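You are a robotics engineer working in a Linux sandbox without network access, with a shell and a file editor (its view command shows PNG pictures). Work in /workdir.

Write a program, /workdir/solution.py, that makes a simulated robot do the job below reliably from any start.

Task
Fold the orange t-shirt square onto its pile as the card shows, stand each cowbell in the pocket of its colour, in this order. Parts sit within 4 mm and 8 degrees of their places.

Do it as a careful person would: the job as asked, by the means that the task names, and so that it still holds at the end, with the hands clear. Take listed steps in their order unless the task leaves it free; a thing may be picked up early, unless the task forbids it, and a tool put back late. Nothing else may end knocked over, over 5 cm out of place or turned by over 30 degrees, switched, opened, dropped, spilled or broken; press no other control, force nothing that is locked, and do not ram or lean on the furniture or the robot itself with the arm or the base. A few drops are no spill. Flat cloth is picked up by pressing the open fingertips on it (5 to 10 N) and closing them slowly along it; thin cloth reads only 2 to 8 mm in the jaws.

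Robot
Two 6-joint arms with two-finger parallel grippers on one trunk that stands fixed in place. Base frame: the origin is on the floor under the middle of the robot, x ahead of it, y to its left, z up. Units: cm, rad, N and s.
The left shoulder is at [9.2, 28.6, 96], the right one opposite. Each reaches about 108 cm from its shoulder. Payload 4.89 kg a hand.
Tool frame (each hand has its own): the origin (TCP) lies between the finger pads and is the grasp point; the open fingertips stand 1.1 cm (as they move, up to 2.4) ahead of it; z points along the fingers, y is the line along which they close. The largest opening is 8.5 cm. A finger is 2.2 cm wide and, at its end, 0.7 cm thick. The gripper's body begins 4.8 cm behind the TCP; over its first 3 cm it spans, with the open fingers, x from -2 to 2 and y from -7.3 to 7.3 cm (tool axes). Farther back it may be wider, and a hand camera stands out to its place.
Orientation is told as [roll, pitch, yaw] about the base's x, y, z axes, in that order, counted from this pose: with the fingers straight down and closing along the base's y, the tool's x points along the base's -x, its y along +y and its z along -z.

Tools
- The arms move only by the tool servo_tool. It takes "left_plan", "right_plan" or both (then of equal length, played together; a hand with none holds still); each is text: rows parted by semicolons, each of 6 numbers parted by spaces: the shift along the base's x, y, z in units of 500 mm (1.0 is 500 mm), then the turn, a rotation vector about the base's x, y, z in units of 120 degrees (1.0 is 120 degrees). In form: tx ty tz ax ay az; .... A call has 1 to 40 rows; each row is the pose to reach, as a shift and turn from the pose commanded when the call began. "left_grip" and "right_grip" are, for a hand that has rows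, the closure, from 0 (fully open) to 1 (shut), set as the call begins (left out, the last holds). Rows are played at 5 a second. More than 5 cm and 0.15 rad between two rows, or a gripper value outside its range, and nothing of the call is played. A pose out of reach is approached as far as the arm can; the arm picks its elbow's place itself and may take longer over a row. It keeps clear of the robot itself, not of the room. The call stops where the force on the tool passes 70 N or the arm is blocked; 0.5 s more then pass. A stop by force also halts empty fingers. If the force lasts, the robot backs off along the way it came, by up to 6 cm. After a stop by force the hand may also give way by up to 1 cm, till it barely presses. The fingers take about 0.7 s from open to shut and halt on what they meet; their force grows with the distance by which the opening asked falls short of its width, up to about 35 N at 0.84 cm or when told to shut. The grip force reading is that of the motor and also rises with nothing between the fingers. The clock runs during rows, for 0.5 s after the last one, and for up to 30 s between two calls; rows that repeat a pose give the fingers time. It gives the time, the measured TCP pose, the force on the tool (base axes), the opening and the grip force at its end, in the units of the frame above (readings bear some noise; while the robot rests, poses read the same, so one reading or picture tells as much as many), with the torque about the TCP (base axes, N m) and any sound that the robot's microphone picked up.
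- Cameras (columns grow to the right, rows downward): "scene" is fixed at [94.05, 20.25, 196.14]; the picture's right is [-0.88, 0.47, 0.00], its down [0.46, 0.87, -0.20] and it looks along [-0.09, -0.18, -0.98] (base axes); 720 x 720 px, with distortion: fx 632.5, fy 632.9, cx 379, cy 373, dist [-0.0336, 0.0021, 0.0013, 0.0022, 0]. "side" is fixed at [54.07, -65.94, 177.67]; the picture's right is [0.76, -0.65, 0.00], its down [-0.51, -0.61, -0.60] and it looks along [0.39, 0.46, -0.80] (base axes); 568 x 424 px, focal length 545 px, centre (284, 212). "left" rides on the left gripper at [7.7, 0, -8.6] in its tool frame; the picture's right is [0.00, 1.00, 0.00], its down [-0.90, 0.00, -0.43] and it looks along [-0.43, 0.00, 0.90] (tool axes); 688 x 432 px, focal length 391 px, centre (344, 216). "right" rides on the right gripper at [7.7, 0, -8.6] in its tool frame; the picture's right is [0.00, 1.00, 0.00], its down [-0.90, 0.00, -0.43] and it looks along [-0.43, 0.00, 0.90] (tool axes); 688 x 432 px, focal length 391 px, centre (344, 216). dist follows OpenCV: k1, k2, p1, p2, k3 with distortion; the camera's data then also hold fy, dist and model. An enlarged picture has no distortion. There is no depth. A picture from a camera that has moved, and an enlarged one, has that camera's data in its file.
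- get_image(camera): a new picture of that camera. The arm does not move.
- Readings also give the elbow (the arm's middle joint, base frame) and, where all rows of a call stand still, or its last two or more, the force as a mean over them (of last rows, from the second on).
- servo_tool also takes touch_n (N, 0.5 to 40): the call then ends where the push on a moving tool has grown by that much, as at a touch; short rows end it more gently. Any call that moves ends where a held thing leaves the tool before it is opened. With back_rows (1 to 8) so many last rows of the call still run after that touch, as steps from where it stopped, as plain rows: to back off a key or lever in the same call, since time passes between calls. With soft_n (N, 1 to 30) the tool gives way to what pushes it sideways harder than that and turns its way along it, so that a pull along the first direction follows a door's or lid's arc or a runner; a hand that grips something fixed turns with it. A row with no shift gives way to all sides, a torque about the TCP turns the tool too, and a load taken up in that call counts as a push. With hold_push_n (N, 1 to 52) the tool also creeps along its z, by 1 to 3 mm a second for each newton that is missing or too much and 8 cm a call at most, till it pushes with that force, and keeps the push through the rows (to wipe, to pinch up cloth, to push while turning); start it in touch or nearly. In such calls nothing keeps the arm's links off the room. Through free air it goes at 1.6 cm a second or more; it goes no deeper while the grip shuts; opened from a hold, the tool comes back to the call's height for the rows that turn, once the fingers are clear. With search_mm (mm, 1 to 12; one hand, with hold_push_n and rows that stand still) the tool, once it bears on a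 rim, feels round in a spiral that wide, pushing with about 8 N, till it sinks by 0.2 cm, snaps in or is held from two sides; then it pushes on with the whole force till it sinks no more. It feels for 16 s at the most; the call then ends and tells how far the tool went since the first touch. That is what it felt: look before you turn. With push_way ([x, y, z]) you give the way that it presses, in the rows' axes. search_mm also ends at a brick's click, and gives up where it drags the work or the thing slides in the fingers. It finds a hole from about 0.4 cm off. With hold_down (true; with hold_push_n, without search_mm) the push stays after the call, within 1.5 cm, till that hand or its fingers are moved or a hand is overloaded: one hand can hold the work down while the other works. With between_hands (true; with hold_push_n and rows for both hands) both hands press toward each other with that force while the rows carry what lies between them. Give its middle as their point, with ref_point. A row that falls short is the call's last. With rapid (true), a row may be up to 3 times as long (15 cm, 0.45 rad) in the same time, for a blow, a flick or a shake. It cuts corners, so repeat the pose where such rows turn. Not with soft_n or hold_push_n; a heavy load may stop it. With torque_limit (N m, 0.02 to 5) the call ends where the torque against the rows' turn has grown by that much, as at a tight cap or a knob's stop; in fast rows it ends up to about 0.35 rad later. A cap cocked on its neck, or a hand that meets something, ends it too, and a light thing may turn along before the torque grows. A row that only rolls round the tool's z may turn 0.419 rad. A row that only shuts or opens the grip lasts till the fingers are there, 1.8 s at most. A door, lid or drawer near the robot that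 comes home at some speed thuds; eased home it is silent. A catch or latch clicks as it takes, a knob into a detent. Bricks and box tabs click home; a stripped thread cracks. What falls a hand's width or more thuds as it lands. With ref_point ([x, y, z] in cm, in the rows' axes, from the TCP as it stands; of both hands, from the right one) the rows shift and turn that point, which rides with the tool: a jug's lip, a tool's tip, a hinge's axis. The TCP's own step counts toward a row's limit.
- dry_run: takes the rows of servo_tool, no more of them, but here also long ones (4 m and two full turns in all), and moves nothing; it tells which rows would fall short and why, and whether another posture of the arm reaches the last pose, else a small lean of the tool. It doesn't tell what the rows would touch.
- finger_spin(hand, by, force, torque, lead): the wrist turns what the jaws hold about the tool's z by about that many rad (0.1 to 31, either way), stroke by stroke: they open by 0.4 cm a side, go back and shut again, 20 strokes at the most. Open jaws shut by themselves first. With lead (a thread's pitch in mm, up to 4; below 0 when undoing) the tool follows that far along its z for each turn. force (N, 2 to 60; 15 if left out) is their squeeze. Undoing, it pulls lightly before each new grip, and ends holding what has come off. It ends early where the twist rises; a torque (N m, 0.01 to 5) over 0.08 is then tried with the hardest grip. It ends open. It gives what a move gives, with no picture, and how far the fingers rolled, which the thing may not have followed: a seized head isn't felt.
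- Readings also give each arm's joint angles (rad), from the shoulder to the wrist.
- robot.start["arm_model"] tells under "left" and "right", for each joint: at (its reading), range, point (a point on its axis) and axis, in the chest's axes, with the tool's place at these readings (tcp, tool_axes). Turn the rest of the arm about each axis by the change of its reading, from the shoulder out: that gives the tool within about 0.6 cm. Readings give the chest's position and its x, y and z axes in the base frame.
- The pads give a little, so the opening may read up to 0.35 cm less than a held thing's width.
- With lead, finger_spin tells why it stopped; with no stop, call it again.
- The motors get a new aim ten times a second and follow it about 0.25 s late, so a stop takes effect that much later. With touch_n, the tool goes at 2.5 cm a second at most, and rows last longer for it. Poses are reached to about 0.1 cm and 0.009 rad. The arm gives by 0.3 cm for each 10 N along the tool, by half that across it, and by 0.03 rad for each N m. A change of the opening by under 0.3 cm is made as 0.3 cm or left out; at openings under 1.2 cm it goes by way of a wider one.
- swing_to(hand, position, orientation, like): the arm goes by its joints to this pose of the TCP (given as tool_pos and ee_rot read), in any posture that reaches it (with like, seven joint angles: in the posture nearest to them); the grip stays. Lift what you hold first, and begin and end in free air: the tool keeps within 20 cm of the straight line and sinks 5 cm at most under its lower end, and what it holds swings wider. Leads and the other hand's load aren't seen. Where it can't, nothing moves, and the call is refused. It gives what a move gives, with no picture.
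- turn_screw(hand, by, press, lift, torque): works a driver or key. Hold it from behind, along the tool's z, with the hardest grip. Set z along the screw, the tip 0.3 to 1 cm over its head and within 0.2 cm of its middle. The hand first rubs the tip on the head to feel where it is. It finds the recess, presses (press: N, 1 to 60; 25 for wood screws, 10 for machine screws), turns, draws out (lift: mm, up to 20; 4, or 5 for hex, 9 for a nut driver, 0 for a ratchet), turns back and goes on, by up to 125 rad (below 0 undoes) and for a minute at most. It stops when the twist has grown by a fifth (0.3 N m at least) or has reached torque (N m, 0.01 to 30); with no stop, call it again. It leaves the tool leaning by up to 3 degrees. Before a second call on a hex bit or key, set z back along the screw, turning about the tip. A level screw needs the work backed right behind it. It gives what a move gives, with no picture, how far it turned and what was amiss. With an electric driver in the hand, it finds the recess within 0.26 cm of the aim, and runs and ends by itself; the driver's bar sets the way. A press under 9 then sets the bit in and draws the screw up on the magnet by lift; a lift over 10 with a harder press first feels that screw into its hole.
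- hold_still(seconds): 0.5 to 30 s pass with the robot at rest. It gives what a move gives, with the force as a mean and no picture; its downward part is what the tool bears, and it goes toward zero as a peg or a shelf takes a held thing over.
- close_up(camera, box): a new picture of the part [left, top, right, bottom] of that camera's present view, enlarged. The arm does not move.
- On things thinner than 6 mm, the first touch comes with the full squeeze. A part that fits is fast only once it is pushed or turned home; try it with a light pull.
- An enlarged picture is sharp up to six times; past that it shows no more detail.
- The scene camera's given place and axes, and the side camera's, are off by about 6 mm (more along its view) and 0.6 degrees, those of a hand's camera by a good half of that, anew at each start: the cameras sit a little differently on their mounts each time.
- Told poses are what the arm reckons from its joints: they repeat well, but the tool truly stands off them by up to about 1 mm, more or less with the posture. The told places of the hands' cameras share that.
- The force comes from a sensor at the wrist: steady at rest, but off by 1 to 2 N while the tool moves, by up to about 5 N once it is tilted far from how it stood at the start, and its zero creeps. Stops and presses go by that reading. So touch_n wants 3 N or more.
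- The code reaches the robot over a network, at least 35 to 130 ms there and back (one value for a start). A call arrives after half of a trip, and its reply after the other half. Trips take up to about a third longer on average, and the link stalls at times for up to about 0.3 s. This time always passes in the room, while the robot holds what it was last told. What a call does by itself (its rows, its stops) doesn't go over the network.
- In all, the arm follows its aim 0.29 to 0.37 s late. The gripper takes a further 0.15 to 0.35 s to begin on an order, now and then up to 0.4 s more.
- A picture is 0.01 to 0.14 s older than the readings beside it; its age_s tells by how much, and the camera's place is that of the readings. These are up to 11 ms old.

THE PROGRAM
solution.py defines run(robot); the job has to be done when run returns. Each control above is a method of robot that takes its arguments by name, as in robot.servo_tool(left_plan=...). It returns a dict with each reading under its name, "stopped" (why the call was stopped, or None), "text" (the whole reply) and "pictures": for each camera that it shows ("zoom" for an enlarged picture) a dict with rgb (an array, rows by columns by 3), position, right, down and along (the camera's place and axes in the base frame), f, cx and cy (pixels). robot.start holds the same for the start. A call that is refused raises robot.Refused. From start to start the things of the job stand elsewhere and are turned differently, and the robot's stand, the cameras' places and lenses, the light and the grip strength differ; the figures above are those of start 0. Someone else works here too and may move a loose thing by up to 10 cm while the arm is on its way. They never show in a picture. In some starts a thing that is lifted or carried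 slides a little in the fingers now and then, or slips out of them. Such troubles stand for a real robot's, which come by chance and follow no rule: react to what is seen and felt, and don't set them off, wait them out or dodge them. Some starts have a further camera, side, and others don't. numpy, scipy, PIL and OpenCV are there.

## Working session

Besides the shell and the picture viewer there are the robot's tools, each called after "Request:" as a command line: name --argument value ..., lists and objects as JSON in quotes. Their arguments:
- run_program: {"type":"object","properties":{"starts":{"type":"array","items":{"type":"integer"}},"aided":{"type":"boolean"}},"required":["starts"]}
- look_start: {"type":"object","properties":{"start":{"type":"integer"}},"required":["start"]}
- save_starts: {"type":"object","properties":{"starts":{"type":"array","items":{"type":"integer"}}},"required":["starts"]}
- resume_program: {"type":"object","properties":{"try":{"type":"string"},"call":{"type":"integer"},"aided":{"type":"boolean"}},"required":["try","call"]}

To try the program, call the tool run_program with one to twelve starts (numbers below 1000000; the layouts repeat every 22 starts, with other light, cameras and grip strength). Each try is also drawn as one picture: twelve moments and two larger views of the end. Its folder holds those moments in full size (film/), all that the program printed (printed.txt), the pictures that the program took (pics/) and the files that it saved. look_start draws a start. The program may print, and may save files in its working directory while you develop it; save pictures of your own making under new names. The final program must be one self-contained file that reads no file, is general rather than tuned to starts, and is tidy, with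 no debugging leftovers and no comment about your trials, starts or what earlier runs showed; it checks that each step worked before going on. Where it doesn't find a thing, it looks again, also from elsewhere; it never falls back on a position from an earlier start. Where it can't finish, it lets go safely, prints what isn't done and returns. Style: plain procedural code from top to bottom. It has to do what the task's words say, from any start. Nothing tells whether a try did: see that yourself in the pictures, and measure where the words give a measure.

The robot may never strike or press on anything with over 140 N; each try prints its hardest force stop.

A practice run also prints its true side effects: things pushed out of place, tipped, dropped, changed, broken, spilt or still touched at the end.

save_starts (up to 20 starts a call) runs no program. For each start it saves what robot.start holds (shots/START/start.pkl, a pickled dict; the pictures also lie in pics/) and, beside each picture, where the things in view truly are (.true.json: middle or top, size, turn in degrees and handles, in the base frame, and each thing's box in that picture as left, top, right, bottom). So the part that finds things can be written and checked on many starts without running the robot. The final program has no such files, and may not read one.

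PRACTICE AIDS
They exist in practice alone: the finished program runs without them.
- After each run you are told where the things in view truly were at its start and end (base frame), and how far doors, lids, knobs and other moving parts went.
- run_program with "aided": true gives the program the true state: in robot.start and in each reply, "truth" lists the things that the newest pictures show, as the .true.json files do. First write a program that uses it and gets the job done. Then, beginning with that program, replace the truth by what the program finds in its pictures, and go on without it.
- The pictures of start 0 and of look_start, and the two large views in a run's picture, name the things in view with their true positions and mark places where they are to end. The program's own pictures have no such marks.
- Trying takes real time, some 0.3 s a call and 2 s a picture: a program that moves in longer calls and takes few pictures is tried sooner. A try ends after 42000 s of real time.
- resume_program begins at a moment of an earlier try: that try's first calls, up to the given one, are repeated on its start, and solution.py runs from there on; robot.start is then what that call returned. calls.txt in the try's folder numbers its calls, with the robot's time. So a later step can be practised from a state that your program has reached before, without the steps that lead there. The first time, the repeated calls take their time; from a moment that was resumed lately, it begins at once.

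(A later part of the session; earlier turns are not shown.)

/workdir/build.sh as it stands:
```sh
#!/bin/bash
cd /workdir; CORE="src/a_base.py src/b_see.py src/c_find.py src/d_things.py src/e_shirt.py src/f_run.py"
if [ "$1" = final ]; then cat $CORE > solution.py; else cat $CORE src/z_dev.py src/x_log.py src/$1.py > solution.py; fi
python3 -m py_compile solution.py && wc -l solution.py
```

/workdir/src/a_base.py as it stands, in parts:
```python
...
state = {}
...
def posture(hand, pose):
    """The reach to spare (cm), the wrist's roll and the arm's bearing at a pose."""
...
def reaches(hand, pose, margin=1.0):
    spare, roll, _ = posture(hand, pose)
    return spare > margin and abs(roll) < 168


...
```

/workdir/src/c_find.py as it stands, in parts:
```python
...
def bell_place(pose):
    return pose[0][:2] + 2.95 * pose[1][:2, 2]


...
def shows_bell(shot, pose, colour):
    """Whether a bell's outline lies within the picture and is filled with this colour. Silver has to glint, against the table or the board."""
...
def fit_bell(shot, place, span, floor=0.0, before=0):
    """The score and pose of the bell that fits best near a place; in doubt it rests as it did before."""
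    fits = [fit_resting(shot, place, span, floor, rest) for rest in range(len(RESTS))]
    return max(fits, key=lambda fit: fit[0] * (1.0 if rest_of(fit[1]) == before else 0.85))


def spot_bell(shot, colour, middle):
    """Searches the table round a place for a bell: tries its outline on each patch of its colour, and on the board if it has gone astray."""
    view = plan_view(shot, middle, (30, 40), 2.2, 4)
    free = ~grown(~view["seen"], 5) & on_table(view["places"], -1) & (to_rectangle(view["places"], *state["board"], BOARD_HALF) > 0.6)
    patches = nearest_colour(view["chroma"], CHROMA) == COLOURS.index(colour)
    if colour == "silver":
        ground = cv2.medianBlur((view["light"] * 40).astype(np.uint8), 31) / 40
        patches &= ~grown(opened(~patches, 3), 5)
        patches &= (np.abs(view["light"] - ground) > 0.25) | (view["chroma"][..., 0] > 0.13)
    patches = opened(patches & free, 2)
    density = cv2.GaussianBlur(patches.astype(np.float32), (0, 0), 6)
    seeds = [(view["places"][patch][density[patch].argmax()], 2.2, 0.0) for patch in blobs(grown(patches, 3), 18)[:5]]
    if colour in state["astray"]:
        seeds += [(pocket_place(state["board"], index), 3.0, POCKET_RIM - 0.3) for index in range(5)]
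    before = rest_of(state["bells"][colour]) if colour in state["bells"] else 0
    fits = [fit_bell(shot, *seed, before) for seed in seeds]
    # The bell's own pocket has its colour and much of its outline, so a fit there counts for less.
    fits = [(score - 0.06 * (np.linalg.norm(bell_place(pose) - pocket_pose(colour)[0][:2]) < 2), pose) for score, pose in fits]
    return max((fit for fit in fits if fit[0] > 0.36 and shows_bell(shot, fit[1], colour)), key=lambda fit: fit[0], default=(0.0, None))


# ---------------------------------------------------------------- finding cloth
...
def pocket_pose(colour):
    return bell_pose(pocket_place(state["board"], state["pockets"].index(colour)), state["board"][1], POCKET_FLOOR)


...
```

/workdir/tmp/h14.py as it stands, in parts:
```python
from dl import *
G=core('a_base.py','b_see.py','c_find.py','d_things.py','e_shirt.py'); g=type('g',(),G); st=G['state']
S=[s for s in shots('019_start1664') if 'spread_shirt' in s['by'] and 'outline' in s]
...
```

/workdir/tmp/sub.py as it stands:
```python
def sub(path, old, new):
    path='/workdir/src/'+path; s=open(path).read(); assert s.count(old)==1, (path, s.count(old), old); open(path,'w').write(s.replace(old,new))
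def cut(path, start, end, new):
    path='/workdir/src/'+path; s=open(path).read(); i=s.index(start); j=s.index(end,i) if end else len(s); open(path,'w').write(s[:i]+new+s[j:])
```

```bash
cd /workdir; cat mock2.py; cat par.sh
```

```text
"""offline audit with idealised perception: python3 mock2.py [-v] [-b] starts"""
import sys,os,time,traceback,numpy as np,cv2
from mock import Mock,K,R0,Rot
from dev_util import load,tile,save
PARTS='a_base b_see c_find d_things e_shirt f_run'.split()
if '-d' in sys.argv: PARTS+=['z_dev','x_log','x_full']; os.makedirs('/workdir/tmp/mock_start5',exist_ok=True); os.chdir('/workdir/tmp/mock_start5'); open('log.txt','w')
def dense(P): 
    P=np.array(P+P[:1],float); r=np.concatenate([[0],np.cumsum(np.linalg.norm(np.diff(P,axis=0),axis=1))]); t=np.arange(0,r[-1],.15); return np.stack([np.interp(t,r,P[:,i]) for i in(0,1)],1)
def go(k,verbose,bells_only):
    name=k; k,*SH=[int(x) for x in k.split(',')]
    G={}; exec(compile(''.join(open('/workdir/src/%s.py'%p).read() for p in PARTS),'core','exec'),G); st=G['state']; m=Mock(k); T=m.T; g=type('g',(),G)
    W={}; ev=[]
    def tf(n): t=T[n]; return (st['axes'].T@(np.array(t['centre'])-st['origin']))[:2],t['yaw']-g.bearing(st['axes'][:,0]) if 'yaw' in t else 0
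    def init():
        if W: return
        W['board']=tf('prize board'); W['home']=W['board']; W['bells']={c:g.bell_pose(*tf(c+' cowbell')) for c in g.COLOURS}; W['bells0']=dict(W['bells']); W['heap']=tf('orange t-shirt')[0]; W['held']=None; W['stage']=0
        PILES={0:(19,-99,14),3:(15,-98,-7),4:(21,-101,-2),5:(15,-97,9),6:(18,-92,15),7:(18,-95,-22),9:(18,-100,0),13:(22,-89,20),14:(20,-85,5),15:(18,-102,0),16:(20,-88,0),17:(20,-95,0),19:(18,-94,29),21:(18,-91,0)}
        n=[n for n in T if 'folded' in n]; W['pile']=(tf(n[0])[0],g.wrap(tf(n[0])[1]+90,180),np.array([10.9,9.1])) if n else (np.array(PILES[k%22][:2],float),PILES[k%22][2],np.array([10.9,9.1]))
    def inview(sh,p): uv=g.pixels(sh,np.array([*p,2.])); return 15<uv[0]<673 and 15<uv[1]<(420 if abs(uv[0]-344)<110 else 265)
    def spot_board(sh): init(); return (W['board'],True) if inview(sh,W['board'][0]) else (None,False)
    def near(p): return min(W['bells'],key=lambda c:np.linalg.norm(g.bell_place(W['bells'][c])-p))
    G.update(note_mount=lambda *a:None,table_edge=(lambda f:lambda v,a:f(v,a) if 'left' not in st['tint'] and 'right' not in st['tint'] else (0.,0.))(G['table_edge']),spot_board=spot_board,fit_board=lambda *a:W['board'],pocket_colours=lambda *a:list(g.COLOURS),
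      spot_bell=lambda sh,c,*a:(1,W['bells'][c]) if inview(sh,g.bell_place(W['bells'][c])) else (0,None),fit_bell=lambda sh,p,*a:(1,W['bells'][near(p)]),shows_bell=lambda sh,pose,c:near(g.bell_place(pose))==c,held_bell=lambda sh,h,e:e,fit_resting=lambda sh,p,*a:(1,W['bells'][near(p)]),
      pile_rectangle=lambda *a:W['pile'])
    ft=G['find_table']
    def ft2(p):
        r=ft(p); init()
        if SH: g.shift_frame(SH[:2])
        if SH[2:]: g.set_frame(st['origin'][:2],g.bearing(st['axes'][:,0])+SH[2])
        return r
    G['find_table']=ft2
    nt=G['note_tint']; G['note_tint']=lambda sh,*a:nt(sh,*a) if sh['camera']=='scene' else st['tint'].update({sh['camera']:0})
    circle=lambda c,r:np.array([c+r*g.heading(a) for a in range(0,360,4)])
    G['cloth_bodies']=lambda sh:[dense(g.box(*W['pile'],0)[:,:2].tolist()),circle(W['heap'],9)]
    th={0:0,3:4,4:41,8:26,10:-2,11:-5,13:9,14:37,16:10,18:38,19:15,21:20}.get(k%22,20)
    G['heap_axis']=lambda o:0; G['heap_ends']=lambda o,a:(W['heap']+12*g.heading(90+th),W['heap']+11*g.heading(th-83))
    def shirt(sh,middle,half,h):
        s=W['stage']
        if s==0: return circle(W['heap'],10)
        fr,F=W['line']; tb=lambda P:P@fr[1][:2,:2].T+fr[0][:2]
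        if s==1: return tb(dense([(4,15.5),(21,16),(22,22),(28,17),(32,7),(34,6),(33,0),(34,-6),(32,-7),(28,-17),(22,-22),(21,-16),(4,-16.5)]))
        if s==2: return tb(dense([(0,22),(25,22),(25.5,-2),(30,-2),(33.5,-9),(23,-18),(14,-21),(2,-21),(0,-18)])+(F,0))
        if s==3: return tb(dense([(0,22),(17.5,22),(17.5,-18),(14,-21),(3,-21),(0,-18)])+(F,0))
        if s==4: return tb(dense([(0,22),(18.5,22),(18.5,0),(0,0)])+(F,0))+W.get('pshift',0)
    G['shirt_outline']=shirt
    def after(name,fn):
        f=G[name]
        def w(*a,**kw): r=f(*a,**kw); fn(r,*a); return r
        G[name]=w
    for i,n in enumerate(['spread_shirt','lay_face_down','fold_far_side','fold_in_half']): after(n,lambda r,*a,i=i:W.update(stage=i+1))
    def grips(r,places,packet,pile):
        if 'lift_onto_pile' in [f.name for f in traceback.extract_stack()]:
            W['turned']=pile[:2]; ev.append('GRIPS strain %.1f pile %s %.0f '%(r[0],np.round(pile[0]).tolist(),pile[1])+' '.join('%s lean %d cam %d'%(h[0],g.lean_of(t)*-np.sign(t[1,2])*g.SIDE[h],g.bearing(t[:,0])) for h,(p,t) in r[1].items()))
    after('choose_grips',grips)
    after('draw_cloth',lambda r,stations,*a:ev.append('X'+'/'.join('%d'%max(g.extra_lean(h,x[h]) for x in stations) for h in g.HANDS)))
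    after('choose_workplace',lambda r:(W.update(line=r),ev.append('line %.1f m%d front %.1f s%.1f'%(r[0][0].sum(),np.linalg.det(r[0][1]),r[1],g.folding_strain(r[0])))))
    after('clear_areas',lambda r,*a:W.update(cleared=(W['board'],dict(W['bells'])),area=a[0]))
    after('carry_bell',lambda r,c,*a:ev.append(c[:2]+('' if r else '!')))
    after('slide_board',lambda r,goal:ev.append('board'))
    after('pinch_poses',lambda r,gr,w:'pinch' in [f.name for f in traceback.extract_stack()] and ev.append('P none' if r is None else 'P'+'/'.join('%s%d'%(h[0],g.lean_of(x[1]))+('>%d,%d'%(g.lean_of(r[h][1]),g.wrap(g.bearing(r[h][1][:,1])-g.bearing(x[1][:,1]))) if g.angle_between(x,r[h])>1 else '') for h,x in gr.items())))
    sp=G['fetch_pile']
    def sp2(goal):
        if np.linalg.norm(goal-W['pile'][0])>=1.5: ev.append('PILE%s'%np.round(goal-W['pile'][0]).tolist()); W['pile']=(goal,*W['pile'][1:])
        return sp(goal)
    G['fetch_pile']=sp2
    G['stack_outline']=lambda:(G['look'](st['pile'][0],42,8,hand='right'),dense(g.box(*st['pile'],0)[:,:2].tolist()))[1]
    after('push_stroke',lambda r,goal:np.linalg.norm(goal-st['pile'][0])>2.2 and ev.append('PUSH none %s'%np.round(goal-st['pile'][0],1) if r is None else 'PUSH%s %s%d'%(np.round(r[1][2][0]-r[1][1][0])[:2].tolist(),r[0][0],g.lean_of(r[1][0][1]))))
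    def slid(r,place,shift,h,f):
        if h==5: W['heap']=W['heap']+shift; ev.append('HEAP%s'%np.round(shift))
        if h==3: W['pshift']=shift; ev.append('PACKET%s'%np.round(shift))
    after('press_and_slide',slid)
    servo=m.servo_tool
    def pose(h): p,R=m.P[h]; return st['axes'].T@(p-st['origin']),st['axes'].T@R@R0
    def servo2(**kw):
        before={h:pose(h) for h in m.P}; w0=dict(m.w); servo(**kw); stopped=None
        for h in m.P:
            H=W.get('held')
            if 'touch_n' in kw and 'press_and_slide' in [f.name for f in traceback.extract_stack()]: stopped='touch'
            if H and H[0]==h:
                if m.w[h]>H[2]+.2 and h+'_grip' in kw: W['held']=None
                else:
                    m.w[h]=H[2]
                    if H[1]=='board':
                        b=g.carried((np.array([*W['board'][0],0]),g.about_z(W['board'][1])),before[h],pose(h)); W['board']=(b[0][:2],W['board'][1]+g.wrap(g.bearing(b[1][:,0])-W['board'][1]))
                    else:
                        b=g.carried(W['bells'][H[1]],before[h],pose(h)); fl=1.8 if g.to_rectangle(b[0][:2],*W['board'],g.BOARD_HALF)<0 else 0
                        if b[0][2]<fl-.01: m.P[h]=(m.P[h][0]+[0,0,fl-b[0][2]],m.P[h][1]); b=g.shifted(b,g.UP*(fl-b[0][2])); stopped='touch'
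                        W['bells'][H[1]]=b
            elif W and m.w[h]<w0[h]-.5:
                p=pose(h)[0]; c=near(p[:2]); caller=[f.name for f in traceback.extract_stack()]
                if 'pick_bell' in caller and p[2]<7: W['held']=(h,c,2.0 if w0[h]<5 else 3.0); m.w[h]=W['held'][2]
                elif 'slide_board' in caller and p[2]<4: W['held']=(h,'board',6.5); m.w[h]=6.5
        return m.rep(stopped=stopped,**{h+'_contact_force':[0,0,7. if g.tips_of(pose(h))[2]<1.5 else 0] for h in m.P})
    m.servo_tool=servo2
    if bells_only:
        for n in('spread_shirt','lay_face_down','fold_far_side','fold_in_half','put_on_pile'): G[n]=lambda *a:st.pop('heap',0)
    t=time.time(); err=''
    G['print']=lambda *a:ev.append('PRINT '+' '.join(map(str,a)))
    try: G['run'](m)
    except Exception as e: err=repr(e) if isinstance(e,G['Trouble']) else traceback.format_exc()[-700:]
    print('== %s sim %.0f s, %d calls, cpu %.0f:'%(name,m.t,m.n,time.time()-t),' '.join(ev),err)
    for i in m.issues[:(99 if verbose else 5)]: print('     ',i[:150])
    im=np.full((240,400,3),60,np.uint8); P=lambda q:(np.stack([10-np.asarray(q)[...,1],72-np.asarray(q)[...,0]],-1)*3).astype(np.int32)
    poly=lambda q,c:cv2.polylines(im,[P(q)],True,c,1)
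    poly(g.box((34,-61),0,(34,61),0),(200,200,200)); poly(g.box(*W['pile'],0),(255,128,0)); poly(circle(W['heap'],10),(255,128,0)); poly(g.box(*W['home'],g.BOARD_HALF,0),(120,120,120))
    [poly(g.box(*a,0),(0,200,0)) for a in W.get('area',[])]
    b,bs=W.get('cleared',(W['board'],W['bells'])); poly(g.box(*b,g.BOARD_HALF,0),(255,255,0))
    for c in bs: poly(circle(g.bell_place(bs[c]),1.7),(255,255,255)); poly([g.bell_place(bs[c]),g.bell_place(W['bells0'][c])],(120,120,255))
    if 'turned' in W: poly(g.box(*W['turned'],(11,9),0),(255,0,255))
    cv2.putText(im,name,(5,15),0,.5,(255,255,0)); return im
if __name__=='__main__':
    A=sys.argv[1:]; save('/workdir/tmp/a.jpg',tile([go(k,'-v' in A,'-b' in A) for k in A if k[0]!='-'],5))
#!/bin/bash
# parallel mock audit: ./par.sh [flags] -- layouts
cd /workdir; F=(); while [[ "$1" == -* ]]; do F+=("$1"); shift; done
for k in "$@"; do echo $k; done | xargs -P $(nproc) -I{} sh -c "python3 mock2.py ${F[*]} {} > tmp/mock_{}.txt 2>&1"
for k in "$@"; do cat tmp/mock_$k.txt; done
```

```bash
cd /workdir; cat > tmp/ed.py <<'EOF'
from sub import *
sub('c_find.py','''    fits = [fit_bell(shot, *seed, before) for seed in seeds]
    # The bell's own pocket has its colour and much of its outline, so a fit there counts for less.
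    fits = [(score - 0.06 * (np.linalg.norm(bell_place(pose) - pocket_pose(colour)[0][:2]) < 2), pose) for score, pose in fits]
    return max((fit for fit in fits if fit[0] > 0.36 and shows_bell(shot, fit[1], colour)), key=lambda fit: fit[0], default=(0.0, None))
''','''    fits = [fit_bell(shot, *seed, before) for seed in seeds]
    # The bell's own pocket has its colour and much of its outline, so a fit there counts for less.
    fits = [(score - 0.08 * (np.linalg.norm(bell_place(pose) - pocket_pose(colour)[0][:2]) < 2), pose)
            for score, pose in fits if score > 0.34 and shows_bell(shot, pose, colour)]
    return max(fits, key=lambda fit: fit[0], default=(0.0, None))
''')
sub('a_base.py','''    spare, roll, _ = posture(hand, pose)
    return spare > margin and abs(roll) < 168
''','''    """Whether the arm gets to a pose: not too far out, not rolled too far, and with the wrist clear of the shoulder."""
    spare, roll, _ = posture(hand, pose)
    wrist = pose[0] - 24.2 * pose[1][:, 2] - state["shoulder"][hand]
    return spare > margin and abs(roll) < 168 and np.hypot(*wrist[:2]) > 27.5
''')
EOF
PYTHONPATH=tmp python3 tmp/ed.py; time ./par.sh $(seq 0 21) | cut -c1-420
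```

```text
== 0 sim 379 s, 324 calls, cpu 12: line -59.5 m1 front 2.6 s2.5 go re board Pl15/r15 X0/0 Pl32/r12 X12/4 X0/0 X2/0 Pl0/r0>9,0 X0/0 Pl38/r10>7,0 X0/2 PILE[-5.0, 14.0] GRIPS strain 1.0 pile [14.0, -85.0] 14 l lean 36 cam 90 r lean 0 cam 90 Pl37/r9 X0/0 X0/0 PUSH[5.0, -14.0] r38 board go si re gr bl 
== 1 sim 413 s, 348 calls, cpu 15: line -52.8 m1 front 2.6 s1.7 re gr bl board Pl15/r15 X0/0 Pl32/r12 X0/0 X0/0 X0/0 Pl0/r0 X0/0 Pl38/r10>7,0 X0/0 PILE[-5.0, 14.0] GRIPS strain 0.9 pile [14.0, -77.0] -8 l lean 36 cam 90 r lean 0 cam 90 Pl37/r9 X0/0 X0/0 PUSH[5.0, -14.0] r37 board go si re gr bl 
== 2 sim 388 s, 324 calls, cpu 12: line -47.9 m1 front 2.6 s2.5 go si board Pl15/r15 X0/0 Pl32/r12 X10/4 X0/0 X0/0 Pl0/r0>9,0 X0/0 Pl38/r10>7,0 X0/4 PILE[-4.0, 23.0] GRIPS strain 0.9 pile [11.0, -70.0] -1 l lean 36 cam 90 r lean 0 cam 90 Pl37/r9 X0/0 X0/0 PUSH[4.0, -23.0] r38 board go si re gr bl 
== 3 sim 472 s, 387 calls, cpu 13: line -34.1 m-1 front 2.6 s2.1 go si re bl board Pl15/r15>27,-30 X0/4 Pr32/l12 X0/10 X0/0 X0/0 Pr0/l0 X0/0 Pr38/l10>7,0 X16/0 PILE[-5.0, 30.0] GRIPS strain 1.6 pile [10.0, -68.0] -7 l lean 36 cam -90 r lean 0 cam -90 Pl37/r9 X2/0 X0/0 PUSH[5.0, -30.0] r37 board go si re gr bl 
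== 4 sim 385 s, 324 calls, cpu 9: line -53.0 m1 front 1.6 s9.3 gr bl board Pl15/r15 X0/0 Pl32/r12>24,15 X20/16 X0/0 X10/0 Pl0>17,0/r0>29,-30 X0/0 Pl38/r10>7,0 X0/2 PILE[-11.0, 33.0] GRIPS strain 4.2 pile [10.0, -68.0] -2 l lean 36 cam 90 r lean -9 cam 90 Pl37/r14 X0/0 X0/0 PUSH[11.0, -33.0] r37 board go si re gr bl 
== 5 sim 303 s, 260 calls, cpu 9: line -58.3 m1 front 2.6 s0.1 si re Pl15/r15 X0/0 Pl32/r12 X0/0 X0/0 X0/0 Pl0/r0 X0/0 Pl10>7,0/r38 X0/0 GRIPS strain 0.6 pile [15.0, -97.0] 9 l lean 23 cam 90 r lean 0 cam -90 Pl25/r9 X0/0 X0/0 go si re gr bl 
== 6 sim 345 s, 300 calls, cpu 13: line -52.4 m1 front 2.6 s0.1 re bl board Pl15/r15 X0/0 Pl32/r12 X0/0 X0/0 X0/0 Pl0/r0 X0/0 Pl10/r38>44,0 X0/0 GRIPS strain 0.9 pile [18.0, -92.0] 15 l lean 36 cam 90 r lean 0 cam 90 Pl37/r9 X0/0 X0/0 board go si re gr bl 
== 7 sim 386 s, 333 calls, cpu 12: line -52.5 m1 front 2.6 s1.5 re bl board Pl15/r15 X0/0 Pl32/r12 X2/0 X0/0 X0/0 Pl0/r0 X0/0 Pl38/r10>7,0 X0/0 PILE[-6.0, 24.0] GRIPS strain 0.9 pile [12.0, -70.0] -22 l lean 36 cam 90 r lean 0 cam 90 Pl37/r9 X0/0 X0/0 PUSH[3.0, -25.0] r37 PUSH[3.0, 0.0] r37 board go si re gr bl 
== 8 sim 395 s, 331 calls, cpu 9: line -46.3 m1 front 2.6 s1.4 go re board Pl15/r15 X0/0 Pl32/r12 X0/0 X0/0 X0/0 Pl0/r0 X0/0 Pl38/r10>7,0 X0/0 PILE[-9.0, 22.0] GRIPS strain 0.6 pile [13.0, -65.0] -32 l lean 12 cam 90 r lean 12 cam 90 Pl15/r15 X0/0 X0/0 PUSH[-2.0, -22.0] r37 PUSH[10.0, -1.0] r37 board go si re gr bl 
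== 9 sim 435 s, 368 calls, cpu 14: line -53.9 m1 front 1.8 s6.8 go re gr bl board Pl15/r15 X0/0 Pl32/r12>24,0 X18/12 X0/0 X10/0 Pl0>12,0/r0>23,-30 X0/0 Pl38/r10>7,0 X0/0 PILE[-8.0, 28.0] GRIPS strain 3.5 pile [10.0, -72.0] 0 l lean 36 cam 90 r lean 0 cam 90 Pl37/r9 X0/4 X0/0 PUSH[8.0, -28.0] r37 board go si re gr bl 
== 10 sim 465 s, 377 calls, cpu 15: line -41.8 m1 front 2.6 s1.7 go si re gr board Pl15>21,0/r15 X2/0 Pl32/r12 X0/0 X0/0 X0/0 Pl0/r0 X0/0 Pl38/r10>7,0 X0/0 PILE[-6.0, 28.0] GRIPS strain 0.8 pile [12.0, -60.0] -24 l lean 12 cam 90 r lean 12 cam 90 Pl15/r15 X0/0 X0/0 PUSH[2.0, -28.0] r37 PUSH[4.0, 0.0] r37 board go si re gr bl 
== 11 sim 391 s, 324 calls, cpu 10: line -53.9 m1 front 2.6 s1.7 re bl board Pl15/r15 X0/0 Pl32/r12 X0/0 X0/0 X0/0 Pl0/r0 X0/0 Pl38/r10>7,0 X0/0 PILE[-4.0, 25.0] GRIPS strain 0.9 pile [12.0, -78.0] -9 l lean 36 cam 90 r lean 0 cam 90 Pl37/r9 X0/0 X0/0 PUSH[4.0, -25.0] r38 board go si re gr bl 
== 12 sim 395 s, 317 calls, cpu 8: line -43.5 m1 front 2.6 s1.7 re board Pl15/r15 X0/0 Pl32/r12 X0/0 X0/0 X0/0 Pl0/r0 X0/0 Pl38/r10>7,0 X0/0 PILE[-9.0, 32.0] GRIPS strain 0.6 pile [12.0, -61.0] -22 l lean 12 cam 90 r lean 12 cam 90 Pl15/r15 X0/0 X0/0 PUSH[4.0, -33.0] r37 PUSH[6.0, 1.0] r37 board go si re gr bl 
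== 13 sim 474 s, 389 calls, cpu 12: line -41.2 m-1 front 2.6 s2.1 go re gr bl board Pl15/r15>10,0 X0/6 Pr32/l12 X0/2 X0/0 X0/0 Pr0/l0 X0/0 Pr38/l10>7,0 X34/0 PILE[-10.0, 12.0] GRIPS strain 15.5 pile [12.0, -77.0] 20 l lean 36 cam 90 r lean 0 cam 90 Pl37/r9 X0/0 X24/0 PUSH[10.0, -12.0] r37 board go si re gr bl 
      139 move_through:266<draw_cloth:1392<w:48<spread_shirt:1537 ['left trunk 32']
== 14 sim 503 s, 428 calls, cpu 15: line -47.0 m-1 front -1.4 s9.0 go si re gr bl board HEAP[-8. 15.] Pl15/r15>32,-29 X0/26 Pr32/l12 X0/38 X0/4 X0/22 Pr0>29,-59/l0 X0/0 Pr38>5,4/l10>22,3 X0/0 PILE[-10.0, 4.0] GRIPS strain 2.9 pile [10.0, -80.0] 5 l lean 36 cam -90 r lean -9 cam -90 Pl37/r14 X0/4 X0/2 PUSH[10.0, -4.0] r37 board go si re gr bl 
== 15 sim 348 s, 302 calls, cpu 8: line -54.4 m1 front 2.6 s1.7 re board Pl15/r15 X0/0 Pl32/r12 X2/0 X0/0 X0/0 Pl0/r0 X0/0 Pl38/r10>7,0 X0/0 PILE[-5.0, 21.0] GRIPS strain 0.9 pile [13.0, -81.0] 0 l lean 36 cam 90 r lean 0 cam 90 Pl37/r9 X0/0 X0/0 PUSH[5.0, -21.0] r37 board go si re gr bl 
== 16 sim 528 s, 429 calls, cpu 13: line 44.0 m1 front 0.6 s4.2 go si re gr bl board HEAP[20. 41.] Pl15/r15 X2/0 Pl32/r12 X20/0 X0/0 X6/0 Pl0>9,0/r0 X0/0 Pl38/r10>7,0 X0/0 PILE[10.0, 50.0] GRIPS strain 4.3 pile [30.0, -38.0] 0 l lean 36 cam 90 r lean 0 cam 90 Pl37/r9 X0/0 X6/0 PUSH[-10.0, -50.0] r37 board go si re gr bl 
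      262 move_through:266<let_go:1386<lift_onto_pile:1774<put_on_pile:1804 ['clear 1.6 caps (5, 0)']
      264 move_through:266<travel:322<look:494<<lambda>:66 ['clear 1.2 caps (5, 0)']
== 17 sim 492 s, 386 calls, cpu 15: line -33.9 m-1 front 2.3 s3.2 go si re gr bl board Pl15>27,0/r15>17,0 X0/4 Pr32/l12 X0/14 X0/0 X0/0 Pr0>12,0/l0 X0/0 Pr38/l10>7,0 X16/0 PILE[-11.0, 28.0] GRIPS strain 0.6 pile [9.0, -66.0] 0 l lean 23 cam 90 r lean 0 cam -90 Pl25/r9 X0/0 X0/0 PUSH[11.0, -28.0] r37 board go si re gr bl 
      209 move_through:266<press_and_slide:1429<w:48<fetch_pile:1652 ['right low -2.4']
      211 move_through:266<press_and_slide:1432<w:48<fetch_pile:1652 ['right low -2.4']
      213 move_through:266<press_and_slide:1433<w:48<fetch_pile:1652 ['right low -0.4']
== 18 sim 382 s, 324 calls, cpu 9: line -49.7 m1 front 2.6 s1.8 re gr board Pl15/r15 X2/0 Pl32/r12 X8/0 X0/0 X0/0 Pl0/r0 X0/0 Pl38/r10>7,0 X0/2 PILE[-7.0, 21.0] GRIPS strain 0.9 pile [12.0, -71.0] 0 l lean 36 cam 90 r lean 0 cam 90 Pl37/r9 X0/0 X0/0 PUSH[7.0, -21.0] r37 board go si re gr bl 
== 19 sim 424 s, 350 calls, cpu 13: line -43.8 m1 front 1.7 s7.0 re bl board Pl15/r15 X0/0 Pl32/r12>24,0 X20/12 X0/0 X10/0 Pl0>17,0/r0>23,-30 X0/0 Pl38/r10>7,0 X0/0 PILE[-5.0, 28.0] GRIPS strain 3.0 pile [13.0, -66.0] 29 l lean 36 cam 90 r lean 0 cam 90 Pl37/r9 X0/4 X0/0 PUSH[5.0, -28.0] r37 board go si re gr bl 
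== 20 sim 441 s, 364 calls, cpu 10: line -47.0 m1 front 2.6 s2.4 go si bl board Pl15/r15 X0/0 Pl32/r12>18,0 X10/4 X0/0 X0/0 Pl0/r0>9,0 X0/0 Pl38/r10>7,0 X0/0 PILE[-11.0, 23.0] GRIPS strain 0.9 pile [12.0, -66.0] -6 l lean 36 cam 90 r lean 0 cam 90 Pl37/r9 X0/0 X0/0 PUSH[10.0, -24.0] r37 board go si re gr bl 
== 21 sim 399 s, 324 calls, cpu 12: line -50.9 m1 front 2.6 s1.9 go gr board Pl15/r15 X0/0 Pl32/r12 X8/0 X0/0 X0/0 Pl0/r0 X0/0 Pl38/r10>7,0 X0/0 PILE[-6.0, 19.0] GRIPS strain 0.9 pile [12.0, -72.0] 0 l lean 36 cam 90 r lean 0 cam 90 Pl37/r9 X0/0 X0/0 PUSH[6.0, -19.0] r37 board go si re gr bl 
real	2m19.978s
user	4m24.797s
sys	0m3.273s
```

```bash
cd /workdir; cp -r src old/src_021; ./build.sh x_full; python3 mock2.py -d 5 | cut -c1-200; grep -c showfail tmp/mock_start5/log.txt; grep -E 'Traceback|Error' tmp/mock_start5/log.txt | sort | uniq -c | head
```

```text
2040 solution.py
== 5 sim 305 s, 267 calls, cpu 6: line -58.3 m1 front 2.6 s0.1 si re Pl15/r15 X0/0 Pl32/r12 X0/0 X0/0 X0/0 Pl0/r0 X0/0 Pl10>7,0/r38 X0/0 GRIPS strain 0.6 pile [15.0, -97.0] 9 l lean 23 cam 90 r lean 0
0
```

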